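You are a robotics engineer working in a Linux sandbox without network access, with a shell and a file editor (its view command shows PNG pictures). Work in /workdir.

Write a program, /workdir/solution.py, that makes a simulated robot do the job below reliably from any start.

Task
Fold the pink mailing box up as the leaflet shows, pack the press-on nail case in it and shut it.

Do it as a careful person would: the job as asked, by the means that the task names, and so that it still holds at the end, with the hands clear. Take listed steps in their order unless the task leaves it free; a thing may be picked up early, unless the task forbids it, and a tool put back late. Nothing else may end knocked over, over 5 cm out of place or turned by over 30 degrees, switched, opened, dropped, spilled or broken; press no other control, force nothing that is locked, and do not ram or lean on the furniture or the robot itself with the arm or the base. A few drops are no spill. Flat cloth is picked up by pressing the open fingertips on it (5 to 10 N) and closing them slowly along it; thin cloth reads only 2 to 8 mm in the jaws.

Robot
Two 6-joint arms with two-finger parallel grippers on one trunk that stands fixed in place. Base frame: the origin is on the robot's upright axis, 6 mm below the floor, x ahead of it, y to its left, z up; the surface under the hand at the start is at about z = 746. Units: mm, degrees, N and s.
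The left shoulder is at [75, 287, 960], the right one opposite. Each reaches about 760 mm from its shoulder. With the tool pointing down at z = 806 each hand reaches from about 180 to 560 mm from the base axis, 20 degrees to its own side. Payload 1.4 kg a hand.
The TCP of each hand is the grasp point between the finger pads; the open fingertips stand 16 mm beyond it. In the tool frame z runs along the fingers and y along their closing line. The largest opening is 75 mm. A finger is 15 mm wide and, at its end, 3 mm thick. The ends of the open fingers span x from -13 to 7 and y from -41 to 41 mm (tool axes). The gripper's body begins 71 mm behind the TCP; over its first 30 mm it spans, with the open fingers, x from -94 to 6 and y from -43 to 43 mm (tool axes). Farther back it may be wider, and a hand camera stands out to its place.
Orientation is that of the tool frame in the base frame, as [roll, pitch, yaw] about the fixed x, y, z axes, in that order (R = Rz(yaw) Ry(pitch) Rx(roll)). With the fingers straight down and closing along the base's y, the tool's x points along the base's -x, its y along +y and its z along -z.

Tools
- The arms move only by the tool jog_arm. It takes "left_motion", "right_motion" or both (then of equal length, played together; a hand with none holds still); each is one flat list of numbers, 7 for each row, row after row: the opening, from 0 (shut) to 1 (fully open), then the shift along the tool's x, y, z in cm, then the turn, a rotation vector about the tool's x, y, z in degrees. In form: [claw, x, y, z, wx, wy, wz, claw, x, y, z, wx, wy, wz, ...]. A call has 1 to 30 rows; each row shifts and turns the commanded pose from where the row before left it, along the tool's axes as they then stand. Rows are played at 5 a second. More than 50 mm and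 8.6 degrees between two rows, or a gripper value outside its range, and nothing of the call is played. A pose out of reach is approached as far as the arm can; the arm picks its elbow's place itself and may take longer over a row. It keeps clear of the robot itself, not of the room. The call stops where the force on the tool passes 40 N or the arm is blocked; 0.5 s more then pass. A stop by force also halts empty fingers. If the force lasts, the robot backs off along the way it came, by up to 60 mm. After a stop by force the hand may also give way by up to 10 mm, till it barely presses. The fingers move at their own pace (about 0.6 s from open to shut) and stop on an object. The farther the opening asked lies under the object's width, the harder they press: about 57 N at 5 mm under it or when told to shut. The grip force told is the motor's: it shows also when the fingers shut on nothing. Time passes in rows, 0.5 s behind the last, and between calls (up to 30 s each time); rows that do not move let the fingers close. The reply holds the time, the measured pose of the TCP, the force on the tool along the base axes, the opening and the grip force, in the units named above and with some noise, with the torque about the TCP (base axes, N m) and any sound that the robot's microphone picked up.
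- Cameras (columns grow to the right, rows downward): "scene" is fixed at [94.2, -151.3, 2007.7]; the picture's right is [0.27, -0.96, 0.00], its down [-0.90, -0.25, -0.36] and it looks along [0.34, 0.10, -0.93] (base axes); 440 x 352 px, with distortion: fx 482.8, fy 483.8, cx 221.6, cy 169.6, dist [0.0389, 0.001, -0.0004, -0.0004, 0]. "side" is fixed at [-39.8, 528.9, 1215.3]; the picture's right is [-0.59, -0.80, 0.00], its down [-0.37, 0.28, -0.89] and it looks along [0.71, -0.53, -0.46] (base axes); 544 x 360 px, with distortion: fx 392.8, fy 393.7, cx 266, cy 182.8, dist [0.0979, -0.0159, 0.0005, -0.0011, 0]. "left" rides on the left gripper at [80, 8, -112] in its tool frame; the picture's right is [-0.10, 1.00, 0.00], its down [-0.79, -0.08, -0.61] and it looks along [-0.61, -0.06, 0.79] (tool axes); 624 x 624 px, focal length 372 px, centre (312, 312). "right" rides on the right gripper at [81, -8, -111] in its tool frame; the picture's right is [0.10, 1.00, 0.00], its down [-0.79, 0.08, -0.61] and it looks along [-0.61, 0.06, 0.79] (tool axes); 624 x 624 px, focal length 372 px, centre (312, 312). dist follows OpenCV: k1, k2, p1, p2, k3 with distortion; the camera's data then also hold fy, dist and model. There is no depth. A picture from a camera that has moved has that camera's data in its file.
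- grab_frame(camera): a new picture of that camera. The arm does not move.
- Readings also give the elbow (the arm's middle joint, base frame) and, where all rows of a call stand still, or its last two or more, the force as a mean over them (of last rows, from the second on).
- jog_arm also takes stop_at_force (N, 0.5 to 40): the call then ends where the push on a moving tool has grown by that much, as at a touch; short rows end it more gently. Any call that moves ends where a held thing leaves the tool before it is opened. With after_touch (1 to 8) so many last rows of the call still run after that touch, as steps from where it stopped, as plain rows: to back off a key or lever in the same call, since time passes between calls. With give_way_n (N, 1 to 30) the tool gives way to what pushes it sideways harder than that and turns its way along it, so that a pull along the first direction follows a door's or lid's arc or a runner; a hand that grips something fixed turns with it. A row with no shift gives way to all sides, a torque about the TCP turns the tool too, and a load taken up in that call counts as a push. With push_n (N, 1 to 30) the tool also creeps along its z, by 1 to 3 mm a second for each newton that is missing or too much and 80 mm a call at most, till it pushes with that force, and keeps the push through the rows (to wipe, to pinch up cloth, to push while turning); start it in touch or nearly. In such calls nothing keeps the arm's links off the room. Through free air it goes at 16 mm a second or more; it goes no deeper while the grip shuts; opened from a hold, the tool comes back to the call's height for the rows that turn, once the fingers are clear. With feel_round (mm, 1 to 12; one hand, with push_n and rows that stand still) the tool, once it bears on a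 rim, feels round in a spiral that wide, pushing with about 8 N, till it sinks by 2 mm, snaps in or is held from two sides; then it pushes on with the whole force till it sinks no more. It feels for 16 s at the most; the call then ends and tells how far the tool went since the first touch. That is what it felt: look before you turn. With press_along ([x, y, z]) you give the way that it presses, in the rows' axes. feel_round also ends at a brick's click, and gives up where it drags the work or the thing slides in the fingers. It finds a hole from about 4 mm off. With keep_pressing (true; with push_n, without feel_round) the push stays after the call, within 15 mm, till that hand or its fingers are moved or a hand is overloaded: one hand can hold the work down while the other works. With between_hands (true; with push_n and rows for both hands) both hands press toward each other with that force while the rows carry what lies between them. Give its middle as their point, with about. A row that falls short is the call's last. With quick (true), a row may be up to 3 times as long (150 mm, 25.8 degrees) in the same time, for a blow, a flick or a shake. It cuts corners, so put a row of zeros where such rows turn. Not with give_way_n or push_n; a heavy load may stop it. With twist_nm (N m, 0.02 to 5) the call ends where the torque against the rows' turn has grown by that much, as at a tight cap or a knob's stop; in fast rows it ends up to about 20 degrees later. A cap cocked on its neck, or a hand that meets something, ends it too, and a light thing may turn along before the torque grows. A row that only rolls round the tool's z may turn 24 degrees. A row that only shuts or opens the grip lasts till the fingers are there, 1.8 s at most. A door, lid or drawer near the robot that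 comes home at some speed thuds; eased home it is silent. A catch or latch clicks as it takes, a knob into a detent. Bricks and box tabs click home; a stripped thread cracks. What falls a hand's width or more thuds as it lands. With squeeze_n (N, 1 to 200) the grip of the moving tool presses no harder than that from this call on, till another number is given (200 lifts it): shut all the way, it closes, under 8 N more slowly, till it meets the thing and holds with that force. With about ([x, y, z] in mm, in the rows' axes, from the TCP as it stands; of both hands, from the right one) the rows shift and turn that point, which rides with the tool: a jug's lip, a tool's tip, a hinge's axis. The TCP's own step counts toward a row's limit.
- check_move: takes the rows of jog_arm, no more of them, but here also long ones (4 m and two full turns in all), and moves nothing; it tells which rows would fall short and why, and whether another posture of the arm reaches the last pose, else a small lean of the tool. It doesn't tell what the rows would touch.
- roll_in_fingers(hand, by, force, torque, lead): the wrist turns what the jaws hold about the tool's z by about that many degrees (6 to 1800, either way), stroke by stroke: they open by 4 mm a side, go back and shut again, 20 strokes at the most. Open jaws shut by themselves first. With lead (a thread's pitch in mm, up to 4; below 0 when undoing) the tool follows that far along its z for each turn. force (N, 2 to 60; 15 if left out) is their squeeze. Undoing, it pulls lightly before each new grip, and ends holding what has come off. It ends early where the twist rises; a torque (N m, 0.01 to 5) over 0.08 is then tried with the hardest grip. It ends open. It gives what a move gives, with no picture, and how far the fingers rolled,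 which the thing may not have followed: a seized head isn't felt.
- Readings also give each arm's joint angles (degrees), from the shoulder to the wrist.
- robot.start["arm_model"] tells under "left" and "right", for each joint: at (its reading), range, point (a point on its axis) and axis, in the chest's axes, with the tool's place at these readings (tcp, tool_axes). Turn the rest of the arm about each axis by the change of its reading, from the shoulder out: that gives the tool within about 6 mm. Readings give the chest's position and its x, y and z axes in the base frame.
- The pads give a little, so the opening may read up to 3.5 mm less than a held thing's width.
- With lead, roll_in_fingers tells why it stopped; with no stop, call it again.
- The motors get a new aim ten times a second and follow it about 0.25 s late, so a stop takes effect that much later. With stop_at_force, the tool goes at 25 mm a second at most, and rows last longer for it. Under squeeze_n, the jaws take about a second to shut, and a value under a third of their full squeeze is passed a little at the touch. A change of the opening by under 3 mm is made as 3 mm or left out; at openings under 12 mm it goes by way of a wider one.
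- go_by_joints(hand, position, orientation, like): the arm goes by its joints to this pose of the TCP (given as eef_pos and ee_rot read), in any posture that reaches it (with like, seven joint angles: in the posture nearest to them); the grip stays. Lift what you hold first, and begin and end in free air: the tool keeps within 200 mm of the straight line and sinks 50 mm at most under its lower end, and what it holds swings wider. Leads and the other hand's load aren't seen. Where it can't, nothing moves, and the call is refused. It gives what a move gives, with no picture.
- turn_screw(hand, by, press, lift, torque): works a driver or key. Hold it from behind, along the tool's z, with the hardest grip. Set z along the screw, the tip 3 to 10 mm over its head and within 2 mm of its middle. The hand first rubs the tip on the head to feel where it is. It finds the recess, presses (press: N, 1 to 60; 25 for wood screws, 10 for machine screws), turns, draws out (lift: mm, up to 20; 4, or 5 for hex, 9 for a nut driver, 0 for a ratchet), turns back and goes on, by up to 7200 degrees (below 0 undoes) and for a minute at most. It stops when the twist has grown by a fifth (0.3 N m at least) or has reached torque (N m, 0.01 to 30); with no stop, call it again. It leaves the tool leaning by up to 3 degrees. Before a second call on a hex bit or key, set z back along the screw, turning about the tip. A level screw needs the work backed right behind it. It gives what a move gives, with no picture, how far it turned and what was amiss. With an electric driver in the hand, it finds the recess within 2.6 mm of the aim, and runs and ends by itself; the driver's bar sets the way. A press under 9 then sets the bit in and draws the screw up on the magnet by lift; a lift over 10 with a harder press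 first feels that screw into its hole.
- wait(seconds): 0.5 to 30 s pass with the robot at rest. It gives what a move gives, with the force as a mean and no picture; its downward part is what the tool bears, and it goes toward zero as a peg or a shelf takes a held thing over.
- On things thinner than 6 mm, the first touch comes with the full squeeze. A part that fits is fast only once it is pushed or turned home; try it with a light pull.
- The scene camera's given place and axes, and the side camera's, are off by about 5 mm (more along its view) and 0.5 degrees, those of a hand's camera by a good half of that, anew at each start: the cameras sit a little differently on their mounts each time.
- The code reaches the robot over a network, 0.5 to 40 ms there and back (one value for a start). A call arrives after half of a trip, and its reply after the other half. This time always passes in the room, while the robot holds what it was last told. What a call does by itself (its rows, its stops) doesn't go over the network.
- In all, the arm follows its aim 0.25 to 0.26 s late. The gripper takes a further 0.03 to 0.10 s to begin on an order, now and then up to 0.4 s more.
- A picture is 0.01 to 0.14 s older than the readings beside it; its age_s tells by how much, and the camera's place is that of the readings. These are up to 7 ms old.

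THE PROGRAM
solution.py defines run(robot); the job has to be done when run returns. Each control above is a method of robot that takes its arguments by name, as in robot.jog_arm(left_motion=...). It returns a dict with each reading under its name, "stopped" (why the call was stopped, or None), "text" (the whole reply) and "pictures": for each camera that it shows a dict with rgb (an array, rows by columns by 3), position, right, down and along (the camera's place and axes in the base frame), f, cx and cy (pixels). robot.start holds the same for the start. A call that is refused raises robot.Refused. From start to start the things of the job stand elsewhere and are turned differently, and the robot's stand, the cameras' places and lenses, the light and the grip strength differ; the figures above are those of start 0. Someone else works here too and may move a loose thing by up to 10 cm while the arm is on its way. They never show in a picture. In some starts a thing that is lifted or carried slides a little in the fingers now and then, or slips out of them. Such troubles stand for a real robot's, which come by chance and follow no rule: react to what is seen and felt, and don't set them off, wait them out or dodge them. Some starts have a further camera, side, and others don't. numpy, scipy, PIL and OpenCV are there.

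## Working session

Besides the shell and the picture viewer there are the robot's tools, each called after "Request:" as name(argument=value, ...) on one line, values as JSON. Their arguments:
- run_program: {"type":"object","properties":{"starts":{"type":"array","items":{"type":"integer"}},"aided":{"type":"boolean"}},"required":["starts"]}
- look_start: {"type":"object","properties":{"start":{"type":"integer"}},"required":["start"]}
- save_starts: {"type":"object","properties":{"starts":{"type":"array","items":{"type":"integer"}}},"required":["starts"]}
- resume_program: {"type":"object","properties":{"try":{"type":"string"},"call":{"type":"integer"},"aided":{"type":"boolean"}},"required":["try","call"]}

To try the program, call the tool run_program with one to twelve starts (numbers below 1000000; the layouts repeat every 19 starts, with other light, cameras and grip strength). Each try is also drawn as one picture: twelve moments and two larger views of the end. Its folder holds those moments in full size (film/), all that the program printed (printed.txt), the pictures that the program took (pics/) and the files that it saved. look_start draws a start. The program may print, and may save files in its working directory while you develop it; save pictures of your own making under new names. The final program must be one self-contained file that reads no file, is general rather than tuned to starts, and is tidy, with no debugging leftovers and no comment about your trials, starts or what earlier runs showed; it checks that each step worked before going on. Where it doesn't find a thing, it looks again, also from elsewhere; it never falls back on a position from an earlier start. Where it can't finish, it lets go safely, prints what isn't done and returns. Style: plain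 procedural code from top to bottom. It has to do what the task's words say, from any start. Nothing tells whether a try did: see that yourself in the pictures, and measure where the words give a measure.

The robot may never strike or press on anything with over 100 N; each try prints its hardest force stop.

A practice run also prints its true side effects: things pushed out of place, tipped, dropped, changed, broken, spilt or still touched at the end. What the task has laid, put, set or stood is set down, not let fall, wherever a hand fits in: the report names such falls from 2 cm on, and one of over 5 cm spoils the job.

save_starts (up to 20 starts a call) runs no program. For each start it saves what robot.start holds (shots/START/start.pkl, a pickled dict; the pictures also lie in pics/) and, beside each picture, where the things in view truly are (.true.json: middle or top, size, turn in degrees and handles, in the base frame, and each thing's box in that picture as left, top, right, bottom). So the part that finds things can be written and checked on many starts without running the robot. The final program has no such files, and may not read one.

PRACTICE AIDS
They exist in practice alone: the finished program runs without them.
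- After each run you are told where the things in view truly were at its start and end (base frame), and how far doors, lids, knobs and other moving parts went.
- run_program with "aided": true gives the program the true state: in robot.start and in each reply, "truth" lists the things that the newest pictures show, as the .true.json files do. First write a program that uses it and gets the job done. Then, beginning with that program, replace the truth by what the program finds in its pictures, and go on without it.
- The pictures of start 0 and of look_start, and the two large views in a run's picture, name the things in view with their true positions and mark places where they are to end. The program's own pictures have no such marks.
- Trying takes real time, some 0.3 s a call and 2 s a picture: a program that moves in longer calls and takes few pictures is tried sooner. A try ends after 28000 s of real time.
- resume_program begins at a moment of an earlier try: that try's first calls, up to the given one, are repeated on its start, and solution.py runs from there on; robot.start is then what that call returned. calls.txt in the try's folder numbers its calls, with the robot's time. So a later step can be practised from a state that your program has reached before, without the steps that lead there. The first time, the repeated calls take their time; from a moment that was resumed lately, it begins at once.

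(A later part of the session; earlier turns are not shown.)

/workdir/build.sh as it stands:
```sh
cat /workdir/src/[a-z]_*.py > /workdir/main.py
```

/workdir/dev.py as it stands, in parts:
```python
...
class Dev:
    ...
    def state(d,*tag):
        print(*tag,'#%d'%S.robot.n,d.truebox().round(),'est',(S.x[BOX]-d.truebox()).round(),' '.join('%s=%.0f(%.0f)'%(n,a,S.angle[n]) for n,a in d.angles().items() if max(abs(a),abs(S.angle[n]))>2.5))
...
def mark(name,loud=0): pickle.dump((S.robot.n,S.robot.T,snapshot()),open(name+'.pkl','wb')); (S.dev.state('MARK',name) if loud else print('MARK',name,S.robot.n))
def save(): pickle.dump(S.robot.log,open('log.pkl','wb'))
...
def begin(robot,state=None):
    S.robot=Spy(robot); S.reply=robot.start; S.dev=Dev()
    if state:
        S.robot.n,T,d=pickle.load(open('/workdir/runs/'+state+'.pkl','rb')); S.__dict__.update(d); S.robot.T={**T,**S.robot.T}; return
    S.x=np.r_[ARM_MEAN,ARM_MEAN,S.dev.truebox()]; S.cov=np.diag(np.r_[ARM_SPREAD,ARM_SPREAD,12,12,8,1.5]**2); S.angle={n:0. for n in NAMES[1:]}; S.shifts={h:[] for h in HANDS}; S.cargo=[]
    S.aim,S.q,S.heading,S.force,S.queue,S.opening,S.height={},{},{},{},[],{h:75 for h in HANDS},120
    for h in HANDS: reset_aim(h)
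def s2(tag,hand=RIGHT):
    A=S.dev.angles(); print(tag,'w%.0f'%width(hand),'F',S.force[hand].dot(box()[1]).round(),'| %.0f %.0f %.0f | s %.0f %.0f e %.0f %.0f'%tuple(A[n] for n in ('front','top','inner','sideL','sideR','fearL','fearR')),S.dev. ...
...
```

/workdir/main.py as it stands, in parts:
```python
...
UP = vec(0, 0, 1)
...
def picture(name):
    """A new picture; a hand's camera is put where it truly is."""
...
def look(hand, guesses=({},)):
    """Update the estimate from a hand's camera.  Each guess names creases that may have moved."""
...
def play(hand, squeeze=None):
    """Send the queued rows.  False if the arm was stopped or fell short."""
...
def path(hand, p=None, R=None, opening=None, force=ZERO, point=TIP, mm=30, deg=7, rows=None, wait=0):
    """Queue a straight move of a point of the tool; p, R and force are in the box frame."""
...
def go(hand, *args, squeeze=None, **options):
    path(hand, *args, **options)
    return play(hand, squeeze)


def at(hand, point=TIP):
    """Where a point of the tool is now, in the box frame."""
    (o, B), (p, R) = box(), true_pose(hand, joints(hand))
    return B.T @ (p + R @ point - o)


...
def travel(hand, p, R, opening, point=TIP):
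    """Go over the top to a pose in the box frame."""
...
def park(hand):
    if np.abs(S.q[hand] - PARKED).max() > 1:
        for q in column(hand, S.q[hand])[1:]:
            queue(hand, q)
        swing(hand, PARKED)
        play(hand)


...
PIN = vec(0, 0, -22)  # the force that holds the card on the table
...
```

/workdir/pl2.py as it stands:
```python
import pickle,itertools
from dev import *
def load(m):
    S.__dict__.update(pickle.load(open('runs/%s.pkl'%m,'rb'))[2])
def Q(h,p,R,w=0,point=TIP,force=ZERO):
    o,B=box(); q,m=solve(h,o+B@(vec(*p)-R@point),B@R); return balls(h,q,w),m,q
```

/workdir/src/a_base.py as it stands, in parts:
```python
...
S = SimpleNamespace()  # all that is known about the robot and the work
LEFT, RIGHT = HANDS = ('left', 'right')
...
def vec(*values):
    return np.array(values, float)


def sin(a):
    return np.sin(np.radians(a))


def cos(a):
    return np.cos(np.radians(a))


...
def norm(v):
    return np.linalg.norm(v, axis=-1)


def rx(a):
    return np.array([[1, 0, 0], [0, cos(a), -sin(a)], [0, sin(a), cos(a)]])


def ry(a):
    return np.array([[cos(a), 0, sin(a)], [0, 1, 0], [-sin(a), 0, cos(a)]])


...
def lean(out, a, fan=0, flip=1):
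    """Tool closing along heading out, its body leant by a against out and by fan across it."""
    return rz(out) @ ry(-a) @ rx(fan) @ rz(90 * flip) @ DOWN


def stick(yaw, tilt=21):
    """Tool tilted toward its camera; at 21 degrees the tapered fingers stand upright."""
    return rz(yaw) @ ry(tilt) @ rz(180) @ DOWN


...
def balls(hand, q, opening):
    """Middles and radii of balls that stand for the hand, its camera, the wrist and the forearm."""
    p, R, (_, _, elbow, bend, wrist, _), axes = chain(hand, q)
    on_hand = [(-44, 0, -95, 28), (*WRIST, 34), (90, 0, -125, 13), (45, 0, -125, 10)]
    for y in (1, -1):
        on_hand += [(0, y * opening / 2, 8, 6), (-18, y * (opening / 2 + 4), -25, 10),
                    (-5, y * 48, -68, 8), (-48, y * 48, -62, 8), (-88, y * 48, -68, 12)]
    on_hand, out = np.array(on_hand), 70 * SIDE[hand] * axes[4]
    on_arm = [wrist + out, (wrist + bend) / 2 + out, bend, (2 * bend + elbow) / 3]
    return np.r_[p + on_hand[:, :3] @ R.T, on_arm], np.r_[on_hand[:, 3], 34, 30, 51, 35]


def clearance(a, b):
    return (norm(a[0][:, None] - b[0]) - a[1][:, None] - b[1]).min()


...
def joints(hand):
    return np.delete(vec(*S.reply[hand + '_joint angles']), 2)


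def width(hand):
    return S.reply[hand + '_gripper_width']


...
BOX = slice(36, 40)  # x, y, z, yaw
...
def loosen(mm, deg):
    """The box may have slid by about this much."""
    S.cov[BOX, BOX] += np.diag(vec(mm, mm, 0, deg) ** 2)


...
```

```bash
cd /workdir && python - <<'EOF'
from pl2 import *
load('043_start9/pinch'); print(clearance(balls(RIGHT,S.q[RIGHT],10),balls(LEFT,S.q[LEFT],50)))
for pos in ((400,48,15),(410,48,5),(410,0,15),(410,100,15)):
 S.x[BOX][[0,1,3]]=pos
 for XR,fanR in ((-40,18),(-40,0)):
  br,mr,_=Q(RIGHT,(XR,-65,7),lean(-90,0,fanR,1),10); res=[]
  for Y in (10,30):
   for yaw in (0,-10,-20):
    for a in (0,6):
      for fan in (0,-10,-20):
          R=lean(yaw,a,fan,1); b,m,q=Q(LEFT,(63,Y,4),R,50)
          res.append((round(min(m,clearance(b,br)/2,10)-abs(fan)/10-abs(yaw)/10),Y,yaw,a,fan,round(m),round(clearance(b,br))))
  print(pos,XR,fanR,round(mr),round(Q(RIGHT,(XR,-175,4),lean(-90,-45,fanR,1))[1]),sorted(res)[-3:])
EOF
```

```text
15.4889615003218
(400, 48, 15) -40 18 24 40 [(7, 30, -10, 6, -20, 10, 20), (8, 10, -20, 0, 0, 12, 24), (8, 30, -20, 0, 0, 14, 21)]
(400, 48, 15) -40 0 36 42 [(3, 30, -20, 6, -10, 18, 12), (3, 30, -10, 6, -20, 10, 11), (5, 30, -20, 6, -20, 21, 18)]
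(410, 48, 5) -40 18 22 28 [(9, 10, -10, 0, 0, 12, 30), (9, 30, -10, 0, 0, 14, 30), (9, 30, -10, 6, 0, 13, 20)]
(410, 48, 5) -40 0 35 41 [(0, 30, -10, 0, 0, 14, 3), (1, 30, 0, 0, 0, 4, 1), (3, 30, 0, 6, 0, 3, 6)]
(410, 0, 15) -40 18 27 39 [(6, 30, -20, 6, -20, 15, 26), (6, 30, -20, 6, 0, 8, 16), (7, 30, -20, 0, 0, 9, 20)]
(410, 0, 15) -40 0 40 35 [(1, 30, -10, 6, -20, 4, 17), (4, 30, -20, 6, -10, 12, 15), (6, 30, -20, 6, -20, 15, 24)]
(410, 100, 15) -40 18 27 43 [(8, 30, -10, 0, -10, 15, 20), (8, 30, -10, 6, 0, 10, 18), (9, 30, -10, 0, 0, 11, 28)]
(410, 100, 15) -40 0 18 41 [(1, 30, -10, 6, -20, 18, 7), (2, 30, -20, 6, -10, 25, 9), (3, 30, -20, 6, -20, 29, 14)]
```

```bash
cd /workdir && python - <<'EOF'
from pl2 import *
for run,ns in (('043_start9',(231,243,244,246,248,251,252)),('041_start9',(241,246,247,253))):
  load(run+'/pinch')
  for r in pickle.load(open('runs/%s/log.pkl'%run,'rb')):
    if r['n'] in ns:
        S.reply=r; a,b=[balls(h,joints(h),width(h)) for h in HANDS]; g=norm(a[0][:,None]-b[0])-a[1][:,None]-b[1]
        i=np.argsort(g.ravel())[:3]; print(r['n'],joints(LEFT).round(),joints(RIGHT).round(),[(int(k//18),int(k%18),round(g.ravel()[k])) for k in i])
EOF
python - <<'EOF'
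import cv2,glob,numpy as np
f=sorted(glob.glob('/workdir/runs/041_start9/film/*'))[-1]; print(cv2.imread(f).shape,cv2.imread('/workdir/runs/041_start9/film.png').shape)
EOF
```

```text
231 [ 22.  42. 107.  17.  85. 116.] [ 29.  31. 110.  17.  75.  22.] [(2, 8, 14), (2, 7, 26), (2, 5, 56)]
243 [ 22.  42. 107.  15.  84. 116.] [ 40.  40. 103.  24.  95.  26.] [(2, 14, 13), (2, 8, 21), (3, 8, 24)]
244 [ 22.  42. 106.  17.  82. 116.] [ 40.  40. 102.  24.  95.  26.] [(2, 14, 8), (2, 8, 28), (3, 8, 28)]
246 [ 22.  42. 106.  17.  82. 116.] [ 40.  40. 102.  24.  95.  26.] [(2, 14, 9), (2, 8, 27), (3, 8, 27)]
248 [ 22.  42. 106.  17.  82. 116.] [ 40.  40. 102.  24.  95.  26.] [(2, 14, 9), (2, 8, 27), (3, 8, 27)]
251 [ 28.  45.  90.  30.  84. 116.] [ 40.  40. 102.  24.  95.  27.] [(6, 8, -8), (3, 14, 1), (2, 14, 16)]
252 [ 28.  48.  90.  33.  87. 116.] [ 40.  40. 102.  24.  95.  27.] [(6, 8, 19), (3, 14, 21), (16, 14, 22)]
241 [ 20.  43. 108.  15.  78. 116.] [36. 61. 65. 55. 84. 24.] [(2, 1, 4), (2, 0, 24), (2, 14, 25)]
247 [ 20.  43. 106.  18.  79. 116.] [36. 62. 65. 56. 86. 22.] [(2, 1, 1), (2, 14, 15), (2, 0, 28)]
253 [ 20.  43. 106.  19.  78. 116.] [36. 62. 65. 56. 86. 22.] [(2, 1, 2), (2, 14, 15), (2, 0, 28)]
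(400, 640, 3) (1000, 1280, 3)
```

```bash
cd /workdir && sed -i 's/(90, 0, -125, 13), (45, 0, -125, 10)/(92, 0, -128, 24), (45, 0, -125, 10)/' src/a_base.py && sh build.sh && python - <<'EOF'
from pl2 import *
load('043_start9/pinch')
for pos in ((400,48,15),):
 S.x[BOX][[0,1,3]]=pos
 for XR,fanR in ((-40,18),(-25,18),(-50,20)):
  br,mr,_=Q(RIGHT,(XR,-65,7),lean(-90,0,fanR,1),10)
  b,m,q=Q(LEFT,(63,25,4),lean(0,5,-24,-1),50); print(XR,m,clearance(b,br)); res=[]
  for yaw in range(0,360,15):
      for tx in (-10,0):
        for ty in (0,10):
          R=rx(tx)@ry(ty)@stick(yaw,14); b,m,q=Q(LEFT,(68,-64,50),R); c=min(clearance(Q(LEFT,(68,-64,z),R)[0],br) for z in (0,50,100))
          res.append((round(min(m,c/2,10)-np.hypot(tx,ty)/5),yaw,tx,ty,round(m),round(c)))
  print(sorted(res)[-4:])
EOF
cat > solution.py <<'EOF'
import sys; sys.path.insert(0,'/workdir')
from dev import *
def run(robot):
    begin(robot,'035_start9/placed')
    R=lean(0,5,-24,-1); IN=lambda w:vec(6,-w/2*np.sign(R[0,1]),16)
    park(RIGHT)
    travel(LEFT,vec(38,25,70),R,75,IN(75)); look(LEFT)
    path(LEFT,vec(38,25,5),point=IN(75),mm=12,wait=1); go(LEFT,vec(38,25,2),point=IN(75),force=PIN*.9,rows=3); s2('pin',LEFT)
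    X=-45; W=lambda a:lean(-90,a,20,1); T=lambda w:vec(6,w/2*np.sign(W(0)[1,1]),16)
    def s3(t): s2('%s %s'%(t,at(RIGHT,T(width(RIGHT)))[1:].round()))
    travel(RIGHT,vec(X,-180,40),W(-45),0); look(RIGHT); go(RIGHT,vec(X,-175,4),point=T(0))
    go(RIGHT,vec(X,-140,4),mm=8,point=T(0))
    for f in np.linspace(0,102,22)[1:]:
        r,a,w=[np.interp(f,(0,30,60,100),v) for v in ((71,63,60,62),(-45,-42,-32,-20),(0,0,20,52))]
        path(RIGHT,vec(X,-69-r*cos(f),1.5+r*sin(f)),W(a),w,point=T(w),rows=1)
    play(RIGHT); s3('arc')
    go(LEFT,at(LEFT,IN(75)),None,50,PIN*.9,IN(53),rows=3,wait=3,squeeze=10); mark('up')
    path(RIGHT,vec(X,-54,65),force=vec(0,2,-2),point=T(52),rows=2)
    path(RIGHT,vec(X,-44,65),force=vec(0,3,-2),point=T(52),rows=2)
    go(RIGHT,vec(X,-38,58),force=vec(0,3,-5),point=T(52),rows=2); s3('on')
    for F in [11]*12:
        z=at(RIGHT,T(52))[2]
        if z<34: break
        go(RIGHT,vec(X,-38,z),force=vec(0,1,-F),rows=2,wait=15,point=T(52)); s3('')
    mark('drop')
    save()
EOF
```

```text
-40 66.8762660250746 -11.401293297844616
[(-1, 135, -10, 10, 18, 4), (-1, 225, -10, 10, 8, 4), (0, 135, 0, 10, 2, 8), (3, 150, -10, 10, 18, 11)]
-25 66.8762660250746 0.0628601141470817
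[(-6, 165, -10, 10, 17, -7), (-5, 225, -10, 10, 8, -5), (-2, 135, 0, 10, 2, 0), (-1, 150, -10, 10, 18, 3)]
-50 66.8762660250746 -16.818293631465984
[(3, 120, -10, 10, 18, 12), (4, 150, -10, 10, 18, 13), (6, 90, -10, 10, 15, 17), (7, 135, -10, 10, 18, 19)]
```

Request:
resume_program(try="035_start9", call=222, aided=true)

```text
start 9: the program ran to its end; ended at 451 s after 14 calls; force stops 0; side effects: nail box is still touched; nail box inner is still touched; nail box right side is still touched; picture: runs/044_start9/film.png
truly, at the start (base frame, mm): pink mailing box middle [426.0, -8.0, 732.0], turned 30.0 degrees; press-on nail case middle [610.0, -260.0, 741.0], turned 13.0 degrees; pink mailing box inside top [425.0, -6.0, 733.0], turned 30.0 degrees; pink mailing box lid middle [337.0, 145.0, 732.0], turned to 0.0 degrees (shut 90.0, open 0.0); pink mailing box back wall middle [380.0, 71.0, 732.0], turned to -0.0 degrees (shut 90.0, open 0.0); pink mailing box left lid wing middle [251.0, 98.0, 732.0], turned to 0.0 degrees (shut 90.0, open 0.0); pink mailing box left back ear middle [287.0, 16.0, 732.0], turned to 0.0 degrees (shut 90.0, open 0.0); pink mailing box lid flap middle [297.0, 215.0, 732.0], turned to 0.0 degrees (shut 90.0, open 0.0); pink mailing box left side middle [332.0, -62.0, 732.0], turned to 0.0 degrees (shut 90.0, open 0.0); pink mailing box right lid wing middle [421.0, 196.0, 732.0], turned to 0.0 degrees (shut 90.0, open 0.0); pink mailing box right back ear middle [474.0, 124.0, 732.0], turned to 0.0 degrees (shut 90.0, open 0.0); pink mailing box right side middle [519.0, 47.0, 732.0], turned to 0.0 degrees (shut 90.0, open 0.0); pink mailing box front wall middle [471.0, -86.0, 732.0], turned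 to -0.0 degrees (shut 90.0, open 0.0); pink mailing box left front ear middle [379.0, -142.0, 732.0], turned to -0.0 degrees (shut 90.0, open 0.0); pink mailing box wall top middle [484.0, -108.0, 732.0], turned to -0.0 degrees (shut 90.0, open 0.0); pink mailing box right front ear middle [566.0, -34.0, 732.0], turned to -0.0 degrees (shut 90.0, open 0.0)
truly, at the end (base frame, mm): pink mailing box middle [400.0, 52.0, 732.0], turned 15.0 degrees; press-on nail case middle [610.0, -260.0, 741.0], turned 13.0 degrees; pink mailing box inside top [399.0, 54.0, 733.0], turned 15.0 degrees; pink mailing box left front ear middle [357.0, -28.0, 757.0], turned to 90.7 degrees (shut 90.0, open 0.0); pink mailing box right back ear middle [441.0, 137.0, 752.0], turned to 76.8 degrees (shut 90.0, open 0.0); pink mailing box right side middle [483.0, 75.0, 753.0], turned to 92.1 degrees (shut 90.0, open 0.0); pink mailing box wall top middle [418.0, -13.0, 778.0], turned to 12.5 degrees (shut 90.0, open 0.0); pink mailing box front wall middle [418.0, -14.0, 753.0], turned to 90.6 degrees (shut 90.0, open 0.0); pink mailing box inner wall middle [413.0, 3.0, 768.0], turned to 114.7 degrees (shut 90.0, open 0.0); pink mailing box left side middle [314.0, 28.0, 753.0], turned to 82.7 degrees (shut 90.0, open 0.0); pink mailing box back wall middle [376.0, 139.0, 732.0], turned to 0.0 degrees (shut 90.0, open 0.0); pink mailing box right front ear middle [474.0, 4.0, 752.0], turned to 90.2 degrees (shut 90.0, open 0.0); pink mailing box left back ear middle [317.0, 104.0, 756.0], turned to 75.5 degrees (shut 90.0, open 0.0); pink mailing box right lid wing middle [447.0, 251.0, 732.0], turned to 0.0 degrees (shut 90.0, open 0.0); pink mailing box lid middle [353.0, 222.0,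 732.0], turned to -0.0 degrees (shut 90.0, open 0.0); pink mailing box left lid wing middle [258.0, 198.0, 732.0], turned to 0.0 degrees (shut 90.0, open 0.0)
truly, parts that move: pink mailing box lid turns from 90 (shut) to 0 (open) degrees: 0 at the start, 0 to 0.1 on the way, -0 at the end; pink mailing box back wall turns from 90 (shut) to 0 (open) degrees: -0 at the start, -0.1 to -0 on the way, 0 at the end; pink mailing box left lid wing turns from 90 (shut) to 0 (open) degrees: 0 at the start, 0 to 0 on the way, 0 at the end; pink mailing box left back ear turns from 90 (shut) to 0 (open) degrees: 0 at the start, 0 to 75.5 on the way, 75.5 at the end; pink mailing box lid flap turns from 90 (shut) to 0 (open) degrees: 0 at the start, 0 to 0 on the way, 0 at the end; pink mailing box left side turns from 90 (shut) to 0 (open) degrees: 0 at the start, 0 to 82.7 on the way, 82.7 at the end; pink mailing box right lid wing turns from 90 (shut) to 0 (open) degrees: 0 at the start, 0 to 0 on the way, 0 at the end; pink mailing box right back ear turns from 90 (shut) to 0 (open) degrees: 0 at the start, 0 to 76.8 on the way, 76.8 at the end
pin w75 F [  0.   0. -20.] | 0 0 36 | s 71 63 e 80 76 [400.  51.  16.]
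arc [-61.  62.] w52 F [0. 0. 0.] | 79 9 61 | s 71 63 e 85 88 [400.  52.  16.]
MARK up 231
on [-45.  58.] w52 F [-0.  3. -5.] | 91 10 63 | s 73 92 e 97 90 [400.  52.  15.]
 [-45.  52.] w52 F [ -0.   1. -11.] | 91 11 74 | s 75 92 e 99 90 [400.  52.  15.]
 [-45.  49.] w52 F [ -0.   1. -11.] | 91 12 83 | s 78 92 e 99 90 [400.  52.  15.]
 [-46.  45.] w52 F [ -0.   1. -11.] | 91 12 90 | s 81 92 e 99 90 [400.  52.  15.]
 [-42.  33.] w52 F [ -0.   1. -11.] | 91 12 115 | s 83 92 e 91 90 [400.  52.  15.]
MARK drop 236
```

```bash
cd /workdir && python - <<'EOF'
from pl2 import *
load('044_start9/drop'); o,B=box()
for aR in (0,-8):
 br,mr,qr=Q(RIGHT,(-50,-65,7),lean(-90,aR,20,1),10)
 for Y,a,fan,yaw in ((25,5,-24,0),(25,-3,-24,0),(30,0,-32,0),(30,0,-32,20),(30,0,-24,20)):
  b,m,q=Q(LEFT,(63,Y,4),lean(yaw,a,fan,-1),50)
  g=norm(b[0][:,None]-br[0])-b[1][:,None]-br[1]; i=np.argsort(g.ravel())[:3]
  print(aR,Y,a,fan,yaw,round(m),[(int(k//18),int(k%18),round(g.ravel()[k])) for k in i])
print(((b[0]-o)@B)[[1,2,14,15,16]].round(),((br[0]-o)@B)[[1,2,14,15,16]].round())
EOF
```

```text
0 25 5 -24 0 67 [(13, 8, -17), (13, 7, 22), (12, 8, 27)]
0 25 -3 -24 0 59 [(13, 8, -4), (12, 8, 28), (13, 7, 40)]
0 30 0 -32 0 61 [(13, 8, 7), (13, 7, 41), (12, 8, 43)]
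0 30 0 -32 20 64 [(13, 8, 4), (12, 8, 28), (13, 7, 46)]
0 30 0 -24 20 67 [(13, 8, 6), (12, 8, 21), (0, 8, 46)]
-8 25 5 -24 0 67 [(13, 8, 0), (13, 7, 23), (12, 8, 44)]
-8 25 -3 -24 0 59 [(13, 8, 5), (13, 7, 40), (12, 8, 43)]
-8 30 0 -32 0 61 [(13, 8, 21), (13, 7, 45), (12, 8, 59)]
-8 30 0 -32 20 64 [(13, 8, 12), (12, 8, 44), (13, 7, 47)]
-8 30 0 -24 20 67 [(13, 8, 8), (12, 8, 35), (13, 7, 47)]
[[ 54.  67. 190.]
 [ 23. 171. 100.]
 [105.  25. 214.]
 [ 95.  33. 249.]
 [ 35.  83. 259.]] [[ -73.  -95.  191.]
 [-190.  -77.  113.]
 [ -13.  -69.  216.]
 [ -25.  -74.  251.]
 [ -98. -105.  261.]]
```

```bash
cd /workdir && cat > solution.py <<'EOF'
import sys; sys.path.insert(0,'/workdir')
from dev import *
def run(robot):
    begin(robot,'044_start9/drop')
    R=lean(0,1,-32,-1); IN=lambda w:vec(6,-w/2*np.sign(R[0,1]),16)
    X=-45; W=lambda a:lean(-90,a,20,1); T=lambda w:vec(6,w/2*np.sign(W(0)[1,1]),16)
    def s3(t): s2('%s %s'%(t,at(RIGHT,T(width(RIGHT)))[1:].round()))
    go(LEFT,at(LEFT,IN(width(LEFT))),R,None,PIN*.9,IN(width(LEFT)),rows=3)
    go(RIGHT,vec(X,-44,22),W(-14),44,force=vec(0,0,-11),rows=4,wait=2,point=T(44),squeeze=15); s3('down')
    go(RIGHT,vec(X,-47,12),W(-8),30,force=vec(0,-1,-8),rows=4,wait=2,point=T(30),squeeze=15); s3('down')
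    go(RIGHT,vec(X,-63,10),W(-6),opening=0,rows=3,wait=6,squeeze=40); s3('pinch')
    go(LEFT,at(LEFT),opening=70,rows=2,wait=2); go(LEFT,at(LEFT)+vec(10,35,70)); s3('left')
    go(RIGHT,vec(X,-65.7,10),W(0),opening=0,rows=3,wait=6,squeeze=60); s3('pinch'); mark('pinch')
    P=rx(-10)@ry(10)@stick(135,14)
    travel(LEFT,vec(70,-64,90),P,0); look(LEFT,[dict(front=90,top=55,inner=120,sideL=88,sideR=88,fearL=90,fearR=90)]); S.dev.state(); mark('above')
    go(LEFT,vec(68,-63.5,50),mm=10,point=vec(6,0,16))
    for F in (8,16,22,28,28):
        go(LEFT,vec(68,-63.5,at(LEFT,vec(6,0,16))[2]),force=-F*UP,rows=2,wait=8,point=vec(6,0,16)); s2(str(at(LEFT,vec(6,0,16)).round()),LEFT)
        if at(LEFT)[2]<30: return
    mark('press')
    for q in (30,15,8):
        go(RIGHT,opening=0,squeeze=q,wait=8); s3(q)
    picture('left')
    go(RIGHT,opening=20,wait=5); s3('open')
    go(LEFT,at(LEFT)+30*UP,rows=4); s3('off')
    save()
EOF
```

```text
(no output)
```

Request:
resume_program(try="044_start9", call=236, aided=true)

```text
start 9: the program ran to its end; ended at 492 s after 22 calls; force stops 0; side effects: nail box front is still touched; nail box inner is still touched; picture: runs/045_start9/film.png
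truly, at the start (base frame, mm): pink mailing box middle [426.0, -8.0, 732.0], turned 30.0 degrees; press-on nail case middle [610.0, -260.0, 741.0], turned 13.0 degrees; pink mailing box inside top [425.0, -6.0, 733.0], turned 30.0 degrees; pink mailing box lid middle [337.0, 145.0, 732.0], turned to 0.0 degrees (shut 90.0, open 0.0); pink mailing box back wall middle [380.0, 71.0, 732.0], turned to -0.0 degrees (shut 90.0, open 0.0); pink mailing box left lid wing middle [251.0, 98.0, 732.0], turned to 0.0 degrees (shut 90.0, open 0.0); pink mailing box left back ear middle [287.0, 16.0, 732.0], turned to 0.0 degrees (shut 90.0, open 0.0); pink mailing box lid flap middle [297.0, 215.0, 732.0], turned to 0.0 degrees (shut 90.0, open 0.0); pink mailing box left side middle [332.0, -62.0, 732.0], turned to 0.0 degrees (shut 90.0, open 0.0); pink mailing box right lid wing middle [421.0, 196.0, 732.0], turned to 0.0 degrees (shut 90.0, open 0.0); pink mailing box right back ear middle [474.0, 124.0, 732.0], turned to 0.0 degrees (shut 90.0, open 0.0); pink mailing box right side middle [519.0, 47.0, 732.0], turned to 0.0 degrees (shut 90.0, open 0.0); pink mailing box front wall middle [471.0, -86.0, 732.0], turned to -0.0 degrees (shut 90.0, open 0.0); pink mailing box left front ear middle [379.0, -142.0, 732.0], turned to -0.0 degrees (shut 90.0, open 0.0); pink mailing box wall top middle [484.0, -108.0, 732.0], turned to -0.0 degrees (shut 90.0, open 0.0); pink mailing box right front ear middle [566.0, -34.0, 732.0], turned to -0.0 degrees (shut 90.0, open 0.0)
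truly, at the end (base frame, mm): pink mailing box middle [395.0, 54.0, 732.0], turned 20.0 degrees; press-on nail case middle [610.0, -260.0, 741.0], turned 13.0 degrees; pink mailing box inside top [394.0, 56.0, 733.0], turned 20.0 degrees; pink mailing box left front ear middle [360.0, -28.0, 755.0], turned to 89.5 degrees (shut 90.0, open 0.0); pink mailing box right front ear middle [474.0, 13.0, 755.0], turned to 89.5 degrees (shut 90.0, open 0.0); pink mailing box inner wall middle [415.0, -1.0, 759.0], turned to 114.6 degrees (shut 90.0, open 0.0); pink mailing box front wall middle [418.0, -11.0, 753.0], turned to 89.6 degrees (shut 90.0, open 0.0); pink mailing box wall top middle [417.0, -9.0, 777.0], turned to 50.3 degrees (shut 90.0, open 0.0); pink mailing box left side middle [312.0, 25.0, 753.0], turned to 87.1 degrees (shut 90.0, open 0.0); pink mailing box right side middle [477.0, 84.0, 753.0], turned to 87.1 degrees (shut 90.0, open 0.0); pink mailing box left back ear middle [310.0, 100.0, 754.0], turned to 75.4 degrees (shut 90.0, open 0.0); pink mailing box right back ear middle [431.0, 143.0, 754.0], turned to 76.7 degrees (shut 90.0, open 0.0); pink mailing box back wall middle [364.0, 140.0, 732.0], turned to -0.0 degrees (shut 90.0, open 0.0); pink mailing box left lid wing middle [242.0, 189.0, 732.0], turned to 0.5 degrees (shut 90.0, open 0.0); pink mailing box lid middle [335.0, 220.0, 732.0], turned to 0.0 degrees (shut 90.0, open 0.0); pink mailing box right lid wing middle [427.0, 256.0, 732.0], turned to 0.0 degrees (shut 90.0, open 0.0)
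truly, parts that move: pink mailing box lid turns from 90 (shut) to 0 (open) degrees: 0 at the start, -0.9 to 0.1 on the way, 0 at the end; pink mailing box back wall turns from 90 (shut) to 0 (open) degrees: -0 at the start, -1.2 to 4.3 on the way, -0 at the end; pink mailing box left lid wing turns from 90 (shut) to 0 (open) degrees: 0 at the start, 0 to 0.5 on the way, 0.5 at the end; pink mailing box left back ear turns from 90 (shut) to 0 (open) degrees: 0 at the start, 0 to 75.5 on the way, 75.4 at the end; pink mailing box lid flap turns from 90 (shut) to 0 (open) degrees: 0 at the start, 0 to 0 on the way, 0 at the end; pink mailing box left side turns from 90 (shut) to 0 (open) degrees: 0 at the start, 0 to 87.7 on the way, 87.1 at the end; pink mailing box right lid wing turns from 90 (shut) to 0 (open) degrees: 0 at the start, 0 to 0 on the way, 0 at the end; pink mailing box right back ear turns from 90 (shut) to 0 (open) degrees: 0 at the start, 0 to 76.8 on the way, 76.7 at the end
down [-35.  11.] w45 F [  0.   0. -11.] | 90 14 121 | s 84 92 e 90 90 [400.  52.  15.]
down [-41.   5.] w32 F [ 0. -1. -8.] | 90 18 124 | s 85 92 e 90 90 [401.  50.  16.]
pinch [-55.   3.] w16 F [0. 0. 0.] | 90 44 124 | s 87 92 e 90 90 [400.  50.  16.]
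left [-57.   4.] w13 F [0. 0. 0.] | 91 51 123 | s 87 89 e 90 90 [399.  50.  16.]
pinch [-53.  13.] w12 F [0. 0. 0.] | 91 53 122 | s 87 89 e 90 90 [402.  57.  16.]
MARK pinch 243
  ! 244 left  ['row 11 (row 11: the arm would meet the other arm; short by 4.0 mm and 1.0 degrees)']
  look 246 l 0.72 29 [ 0.2 -0.1  0.  -0.  -0.   0. ]
#246 [402.  57. 736.  16.] est [ 1. -8. -7. -1.] front=91(0) top=54(0) inner=122(37) back=4(0) sideL=87(73) fearL=90(79) bearL=75(76) sideR=89(63) fearR=90(76) bearR=77(76)
MARK above 246
[ 70. -65.  52.] w0 F [ 0.  0. -8.] | 91 55 122 | s 88 89 e 90 90 [401.  56.  16.]
[ 68. -62.  40.] w0 F [  0.   0. -16.] | 91 57 122 | s 88 89 e 90 90 [396.  59.  17.]
[ 66. -60.  37.] w0 F [  0.   0. -22.] | 91 57 122 | s 88 89 e 90 90 [396.  59.  17.]
[ 65. -58.  31.] w0 F [  0.   0. -28.] | 91 57 122 | s 88 89 e 90 90 [396.  58.  17.]
[ 65. -59.  31.] w0 F [  0.   0. -28.] | 91 58 122 | s 88 89 e 90 90 [396.  58.  17.]
MARK press 252
30 [-56.   5.] w8 F [0. 0. 0.] | 91 58 121 | s 88 89 e 90 90 [397.  58.  17.]
15 [-56.   5.] w9 F [0. 0. 0.] | 91 59 120 | s 88 89 e 90 90 [397.  58.  17.]
8 [-57.   4.] w9 F [0. 0. 0.] | 91 59 120 | s 88 89 e 90 90 [397.  57.  17.]
open [-51.   4.] w20 F [0. 0. 0.] | 90 55 116 | s 88 88 e 90 90 [397.  57.  17.]
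off [-51.   4.] w20 F [0. 0. 0.] | 90 50 115 | s 87 87 e 90 90 [395.  54.  20.]
```

```bash
cd /workdir && cat > v2.py <<'EOF'
import sys,glob,cv2,numpy as np
run=sys.argv[1]; ims=[]
for a in sys.argv[2:]:
    if a.isdigit(): im=cv2.imread('runs/%s/look%03d.jpg'%(run,int(a)))[124:]
    else:
        x=sorted(glob.glob('runs/%s/pics/*.png'%run))[int(a)]; im=cv2.imread(x)
        if 'left' in x or 'right' in x: im=im[::-1,::-1][124:]
    ims.append(cv2.resize(im,(im.shape[1]*420//im.shape[0],420)))
cv2.imwrite('tmp/a.png',np.hstack(ims))
EOF
python v2.py 045_start9 246 -1
```

```text
(no output)
```

View /workdir/tmp/a.png

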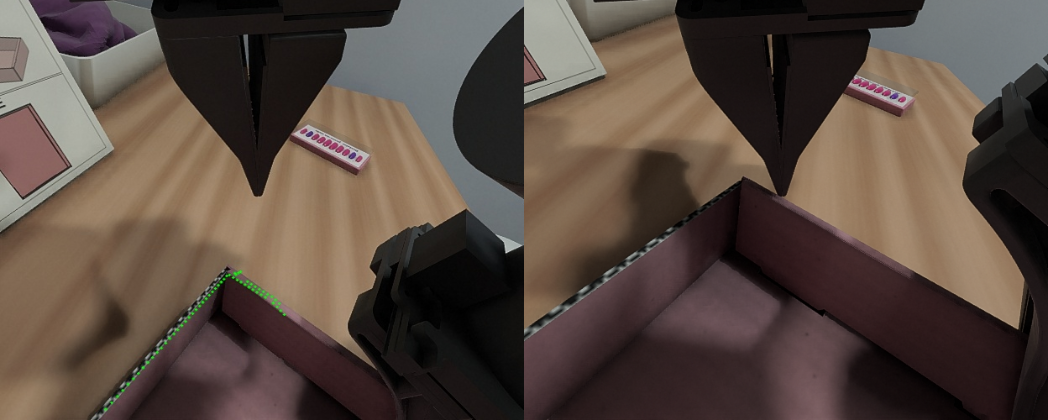

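```bash
cd /workdir && python - <<'EOF'
import cv2,glob,numpy as np
im=cv2.imread(sorted(glob.glob('runs/045_start9/pics/*.png'))[-1])[::-1,::-1][310:530,230:420]
im=(255*(im/255.)**.6).astype(np.uint8)
cv2.imwrite('tmp/a.png',cv2.resize(im,None,fx=3.5,fy=3.5,interpolation=cv2.INTER_CUBIC))
import pickle
for r in pickle.load(open('runs/045_start9/log.pkl','rb'))[-4:-3]:
    for t in r['truth']:
        if t['name'].endswith(('inner wall','wall top','front wall')): print(t)
EOF
```

```text
{'name': 'pink mailing box front wall', 'centre': [417.0, -9.0, 754.0], 'moves': 'turns', 'axis': [-0.96, -0.29, 0.01], 'pivot': [417.0, -9.0, 733.0], 'now': 90.6, 'shut_open': [90.0, 0.0]}
{'name': 'pink mailing box inner wall', 'centre': [416.0, -3.0, 758.0], 'handles': [[415.0, -3.0, 745.0]], 'moves': 'turns', 'axis': [-0.96, -0.29, 0.01], 'pivot': [416.0, -4.0, 779.0], 'now': 120.5, 'shut_open': [90.0, 0.0]}
{'name': 'pink mailing box wall top', 'centre': [417.0, -6.0, 777.0], 'moves': 'turns', 'axis': [-0.96, -0.29, 0.01], 'pivot': [418.0, -9.0, 776.0], 'now': 58.8, 'shut_open': [90.0, 0.0]}
```

View /workdir/tmp/a.png

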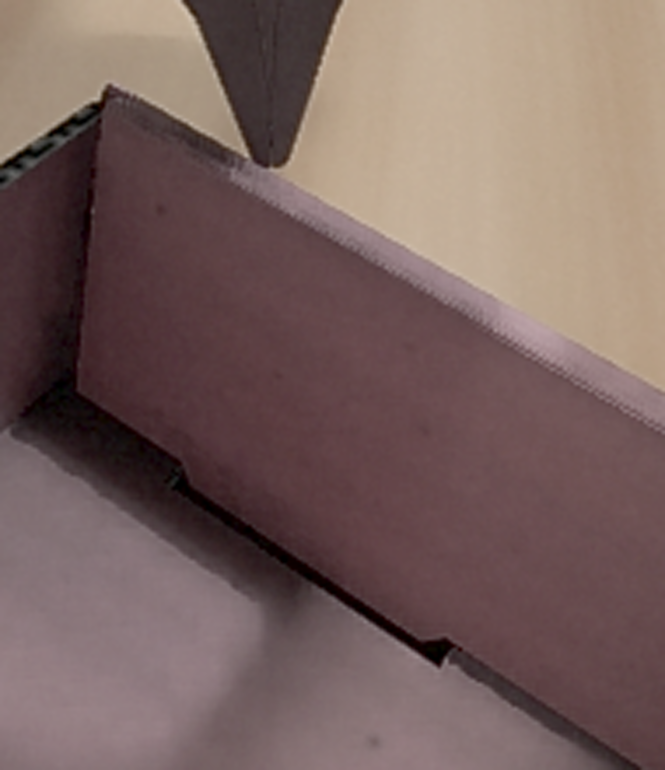

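```bash
cd /workdir && cat > solution.py <<'EOF'
import sys; sys.path.insert(0,'/workdir')
from dev import *
def run(robot):
    begin(robot,'045_start9/press')
    S.angle.update(front=90,top=58,inner=120,sideL=88,sideR=88,fearL=90,fearR=90)
    P=rx(-5)@ry(8)@stick(130,2)
    go(LEFT,vec(66,-60,75),P,rows=5); loosen(5,2); print(look(LEFT)); S.dev.state()
    go(RIGHT,opening=0,squeeze=8,wait=3)
    go(LEFT,vec(68,-61.5,50),mm=10); picture('left')
    for F in (6,12,18,24,28,28):
        go(LEFT,vec(68,-61.5,at(LEFT)[2]),force=-F*UP,rows=2,wait=8); s2(str(at(LEFT).round()),LEFT)
    mark('press')
    picture('left')
    go(RIGHT,opening=14,wait=8); s2('open')
    go(RIGHT,opening=24,wait=8); s2('open')
    go(LEFT,at(LEFT)+30*UP,rows=4); s2('off')
    save()
EOF
```

```text
(no output)
```

Request:
resume_program(try="045_start9", call=252, aided=true)

```text
start 9: the program ran to its end; ended at 508 s after 16 calls; force stops 0; side effects: none; picture: runs/046_start9/film.png
truly, at the start (base frame, mm): pink mailing box middle [426.0, -8.0, 732.0], turned 30.0 degrees; press-on nail case middle [610.0, -260.0, 741.0], turned 13.0 degrees; pink mailing box inside top [425.0, -6.0, 733.0], turned 30.0 degrees; pink mailing box lid middle [337.0, 145.0, 732.0], turned to 0.0 degrees (shut 90.0, open 0.0); pink mailing box back wall middle [380.0, 71.0, 732.0], turned to -0.0 degrees (shut 90.0, open 0.0); pink mailing box left lid wing middle [251.0, 98.0, 732.0], turned to 0.0 degrees (shut 90.0, open 0.0); pink mailing box left back ear middle [287.0, 16.0, 732.0], turned to 0.0 degrees (shut 90.0, open 0.0); pink mailing box lid flap middle [297.0, 215.0, 732.0], turned to 0.0 degrees (shut 90.0, open 0.0); pink mailing box left side middle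 [332.0, -62.0, 732.0], turned to 0.0 degrees (shut 90.0, open 0.0); pink mailing box right lid wing middle [421.0, 196.0, 732.0], turned to 0.0 degrees (shut 90.0, open 0.0); pink mailing box right back ear middle [474.0, 124.0, 732.0], turned to 0.0 degrees (shut 90.0, open 0.0); pink mailing box right side middle [519.0, 47.0, 732.0], turned to 0.0 degrees (shut 90.0, open 0.0); pink mailing box front wall middle [471.0, -86.0, 732.0], turned to -0.0 degrees (shut 90.0, open 0.0); pink mailing box left front ear middle [379.0, -142.0, 732.0], turned to -0.0 degrees (shut 90.0, open 0.0); pink mailing box wall top middle [484.0, -108.0, 732.0], turned to -0.0 degrees (shut 90.0, open 0.0); pink mailing box right front ear middle [566.0, -34.0, 732.0], turned to -0.0 degrees (shut 90.0, open 0.0)
truly, at the end (base frame, mm): pink mailing box middle [398.0, 55.0, 732.0], turned 17.0 degrees; press-on nail case middle [610.0, -260.0, 741.0], turned 13.0 degrees; pink mailing box inside top [397.0, 57.0, 733.0], turned 17.0 degrees; pink mailing box left front ear middle [360.0, -25.0, 754.0], turned to 89.5 degrees (shut 90.0, open 0.0); pink mailing box right front ear middle [474.0, 9.0, 754.0], turned to 89.5 degrees (shut 90.0, open 0.0); pink mailing box front wall middle [418.0, -11.0, 753.0], turned to 89.3 degrees (shut 90.0, open 0.0); pink mailing box inner wall middle [416.0, -5.0, 754.0], turned to 89.4 degrees (shut 90.0, open 0.0); pink mailing box wall top middle [417.0, -8.0, 775.0], turned to 89.6 degrees (shut 90.0, open 0.0); pink mailing box left side middle [315.0, 30.0, 753.0], turned to 89.3 degrees (shut 90.0, open 0.0); pink mailing box right side middle [481.0, 80.0, 753.0], turned to 89.3 degrees (shut 90.0, open 0.0); pink mailing box right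 back ear middle [438.0, 141.0, 753.0], turned to 76.8 degrees (shut 90.0, open 0.0); pink mailing box left back ear middle [317.0, 106.0, 753.0], turned to 75.4 degrees (shut 90.0, open 0.0); pink mailing box back wall middle [372.0, 142.0, 732.0], turned to -0.0 degrees (shut 90.0, open 0.0); pink mailing box right lid wing middle [441.0, 255.0, 732.0], turned to 0.0 degrees (shut 90.0, open 0.0); pink mailing box lid middle [347.0, 224.0, 732.0], turned to 0.0 degrees (shut 90.0, open 0.0); pink mailing box left lid wing middle [253.0, 198.0, 732.0], turned to 0.5 degrees (shut 90.0, open 0.0)
truly, parts that move: pink mailing box lid turns from 90 (shut) to 0 (open) degrees: 0 at the start, -0.9 to 0.1 on the way, 0 at the end; pink mailing box back wall turns from 90 (shut) to 0 (open) degrees: -0 at the start, -1.2 to 4.3 on the way, -0 at the end; pink mailing box left lid wing turns from 90 (shut) to 0 (open) degrees: 0 at the start, 0 to 0.5 on the way, 0.5 at the end; pink mailing box left back ear turns from 90 (shut) to 0 (open) degrees: 0 at the start, 0 to 75.5 on the way, 75.4 at the end; pink mailing box lid flap turns from 90 (shut) to 0 (open) degrees: 0 at the start, 0 to 0 on the way, 0 at the end; pink mailing box left side turns from 90 (shut) to 0 (open) degrees: 0 at the start, 0 to 89.3 on the way, 89.3 at the end; pink mailing box right lid wing turns from 90 (shut) to 0 (open) degrees: 0 at the start, 0 to 0 on the way, 0 at the end; pink mailing box right back ear turns from 90 (shut) to 0 (open) degrees: 0 at the start, 0 to 76.8 on the way, 76.8 at the end
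  unreachable 252 l -14
  ! 253 left  ["row 4 (row 4: the arm can't take that pose from this posture; short by 11.0 mm and 0.0 degrees)"]
  look 255 l 0.93 37 [-4.2 -1.4 -0.1 -0.   0.   1.1]
True
#255 [397.  57. 732.  17.] est [ 2. -9. -3. -1.] front=91(90) top=58(58) inner=122(120) sideL=88(88) fearL=90(90) bearL=75(76) sideR=89(89) fearR=90(90) bearR=77(76)
  unreachable 256 l -4
  unreachable 258 l -4
[ 64. -57.  49.] w0 F [ 0.  0. -6.] | 91 60 119 | s 88 89 e 90 90 [398.  55.  17.]
  unreachable 259 l -4
[ 64. -56.  49.] w0 F [  0.   0. -12.] | 91 60 119 | s 88 89 e 90 90 [398.  55.  17.]
  unreachable 260 l -4
[ 65. -57.  48.] w0 F [  0.   0. -18.] | 91 60 119 | s 88 89 e 90 90 [398.  55.  17.]
  unreachable 261 l -4
[ 65. -56.  46.] w0 F [  0.   0. -24.] | 90 61 118 | s 88 89 e 90 90 [398.  55.  17.]
  unreachable 262 l -4
  SOUND 263 heard click, click
[ 64. -54.  42.] w0 F [  0.   0. -28.] | 90 80 100 | s 89 89 e 90 90 [398.  55.  17.]
  unreachable 263 l -3
[ 63. -53.  41.] w0 F [  0.   0. -28.] | 90 80 100 | s 89 89 e 90 90 [398.  55.  17.]
MARK press 264
open w14 F [0. 0. 0.] | 90 90 90 | s 89 89 e 90 90 [398.  55.  17.]
open w24 F [0. 0. 0.] | 90 91 89 | s 89 89 e 90 90 [398.  55.  17.]
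  unreachable 267 l -1
off w24 F [0. 0. 0.] | 89 90 89 | s 89 89 e 90 90 [398.  55.  17.]
```

```bash
cd /workdir && cat > solution.py <<'EOF'
import sys; sys.path.insert(0,'/workdir')
from dev import *
def run(robot):
    begin(robot,'045_start9/pinch')
    X=-45; W=lambda a:lean(-90,a,20,1)
    def s3(t): s2('%s %s gf%.0f'%(t,at(RIGHT)[1:].round(),S.reply['right_gripper_force']))
    park(LEFT)
    go(RIGHT,at(RIGHT)-8*UP,rows=3,wait=1); s3('down')
    for q,F in ((60,12),(60,24),(25,24),(15,24)):
        go(RIGHT,at(RIGHT),force=-F*UP,rows=3,wait=12,squeeze=q); s3((q,F))
    for k in range(2):
        go(RIGHT,at(RIGHT),opening=15,rows=2,wait=3); s3('ease')
        go(RIGHT,at(RIGHT)+8*UP,rows=2,wait=3); s3('lift')
        go(RIGHT,opening=0,wait=5,squeeze=40); s3('shut')
        go(RIGHT,at(RIGHT),force=-10*UP,rows=4,wait=1)
        go(RIGHT,at(RIGHT),force=-26*UP,rows=4,wait=12); s3('push')
    save()
EOF
```

```text
(no output)
```

Request:
resume_program(try="045_start9", call=243, aided=true)

```text
start 9: the program ran to its end; ended at 503 s after 16 calls; force stops 0; side effects: nail box front is still touched; nail box inner is still touched; picture: runs/047_start9/film.png
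truly, at the start (base frame, mm): pink mailing box middle [426.0, -8.0, 732.0], turned 30.0 degrees; press-on nail case middle [610.0, -260.0, 741.0], turned 13.0 degrees; pink mailing box inside top [425.0, -6.0, 733.0], turned 30.0 degrees; pink mailing box lid middle [337.0, 145.0, 732.0], turned to 0.0 degrees (shut 90.0, open 0.0); pink mailing box back wall middle [380.0, 71.0, 732.0], turned to -0.0 degrees (shut 90.0, open 0.0); pink mailing box left lid wing middle [251.0, 98.0, 732.0], turned to 0.0 degrees (shut 90.0, open 0.0); pink mailing box left back ear middle [287.0, 16.0, 732.0], turned to 0.0 degrees (shut 90.0, open 0.0); pink mailing box lid flap middle [297.0, 215.0, 732.0], turned to 0.0 degrees (shut 90.0, open 0.0); pink mailing box left side middle [332.0, -62.0, 732.0], turned to 0.0 degrees (shut 90.0, open 0.0); pink mailing box right lid wing middle [421.0, 196.0, 732.0], turned to 0.0 degrees (shut 90.0, open 0.0); pink mailing box right back ear middle [474.0, 124.0, 732.0], turned to 0.0 degrees (shut 90.0, open 0.0); pink mailing box right side middle [519.0, 47.0, 732.0], turned to 0.0 degrees (shut 90.0, open 0.0); pink mailing box front wall middle [471.0, -86.0, 732.0], turned to -0.0 degrees (shut 90.0, open 0.0); pink mailing box left front ear middle [379.0, -142.0, 732.0], turned to -0.0 degrees (shut 90.0, open 0.0); pink mailing box wall top middle [484.0, -108.0, 732.0], turned to -0.0 degrees (shut 90.0, open 0.0); pink mailing box right front ear middle [566.0, -34.0, 732.0], turned to -0.0 degrees (shut 90.0, open 0.0)
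truly, at the end (base frame, mm): pink mailing box middle [390.0, 49.0, 732.0], turned 16.0 degrees; press-on nail case middle [610.0, -260.0, 741.0], turned 13.0 degrees; pink mailing box inside top [389.0, 51.0, 734.0], turned 16.0 degrees; pink mailing box left front ear middle [351.0, -31.0, 754.0], turned to 89.9 degrees (shut 90.0, open 0.0); pink mailing box front wall middle [409.0, -17.0, 753.0], turned to 90.6 degrees (shut 90.0, open 0.0); pink mailing box inner wall middle [408.0, -11.0, 757.0], turned to 120.0 degrees (shut 90.0, open 0.0); pink mailing box wall top middle [408.0, -14.0, 777.0], turned to 59.4 degrees (shut 90.0, open 0.0); pink mailing box left side middle [306.0, 24.0, 754.0], turned to 87.6 degrees (shut 90.0, open 0.0); pink mailing box right front ear middle [466.0, 3.0, 754.0], turned to 89.9 degrees (shut 90.0, open 0.0); pink mailing box left back ear middle [308.0, 100.0, 755.0], turned to 75.2 degrees (shut 90.0, open 0.0); pink mailing box right side middle [474.0, 74.0, 754.0], turned to 87.6 degrees (shut 90.0, open 0.0); pink mailing box back wall middle [364.0, 136.0, 733.0], turned to -0.4 degrees (shut 90.0, open 0.0); pink mailing box right back ear middle [431.0, 135.0, 755.0], turned to 76.5 degrees (shut 90.0, open 0.0); pink mailing box left lid wing middle [245.0, 193.0, 733.0], turned to 0.5 degrees (shut 90.0, open 0.0); pink mailing box lid middle [340.0, 218.0, 732.0], turned to -0.0 degrees (shut 90.0, open 0.0); pink mailing box lid flap middle [317.0, 296.0, 732.0], turned to 0.0 degrees (shut 90.0, open 0.0)
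truly, parts that move: pink mailing box lid turns from 90 (shut) to 0 (open) degrees: 0 at the start, -0.1 to 0.4 on the way, -0 at the end; pink mailing box back wall turns from 90 (shut) to 0 (open) degrees: -0 at the start, -0.8 to 4.3 on the way, -0.4 at the end; pink mailing box left lid wing turns from 90 (shut) to 0 (open) degrees: 0 at the start, 0 to 0.5 on the way, 0.5 at the end; pink mailing box left back ear turns from 90 (shut) to 0 (open) degrees: 0 at the start, 0 to 75.5 on the way, 75.2 at the end; pink mailing box lid flap turns from 90 (shut) to 0 (open) degrees: 0 at the start, 0 to 0 on the way, 0 at the end; pink mailing box left side turns from 90 (shut) to 0 (open) degrees: 0 at the start, 0 to 87.7 on the way, 87.6 at the end; pink mailing box right lid wing turns from 90 (shut) to 0 (open) degrees: 0 at the start, 0 to 0.3 on the way, 0.3 at the end; pink mailing box right back ear turns from 90 (shut) to 0 (open) degrees: 0 at the start, 0 to 76.8 on the way, 76.5 at the end
down [-51.  13.] gf56 w12 F [0. 0. 0.] | 91 54 122 | s 87 89 e 90 90 [402.  64.  16.]
(60, 12) [-54.   5.] gf56 w8 F [  0.   0. -12.] | 91 58 121 | s 88 89 e 90 90 [399.  63.  15.]
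(60, 24) [-56.   1.] gf56 w8 F [  0.   0. -24.] | 91 59 121 | s 88 89 e 90 90 [399.  63.  15.]
(25, 24) [-57.   1.] gf24 w9 F [  0.   0. -24.] | 91 59 120 | s 88 89 e 90 90 [399.  63.  15.]
(15, 24) [-57.   1.] gf17 w9 F [  0.   0. -24.] | 91 59 120 | s 88 89 e 90 90 [399.  63.  15.]
ease [-56.   6.] gf0 w15 F [0. 0. 0.] | 91 59 120 | s 88 89 e 90 90 [399.  62.  15.]
lift [-58.  13.] gf2 w15 F [0. 0. 0.] | 90 54 117 | s 87 87 e 90 90 [399.  57.  16.]
shut [-57.  15.] gf40 w8 F [0. 0. 0.] | 91 58 121 | s 88 88 e 90 90 [398.  60.  16.]
push [-65.   2.] gf40 w8 F [  0.   0. -26.] | 91 59 120 | s 88 88 e 90 90 [394.  56.  16.]
ease [-64.   5.] gf0 w15 F [0. 0. 0.] | 91 59 120 | s 88 88 e 90 90 [394.  56.  16.]
lift [-63.  14.] gf2 w14 F [0. 0. 0.] | 90 52 120 | s 87 87 e 90 90 [395.  51.  16.]
shut [-63.  14.] gf39 w8 F [0. 0. 0.] | 91 58 121 | s 88 88 e 90 90 [395.  54.  16.]
push [-70.   3.] gf39 w8 F [  0.   0. -26.] | 91 59 120 | s 88 88 e 90 90 [390.  49.  16.]
```

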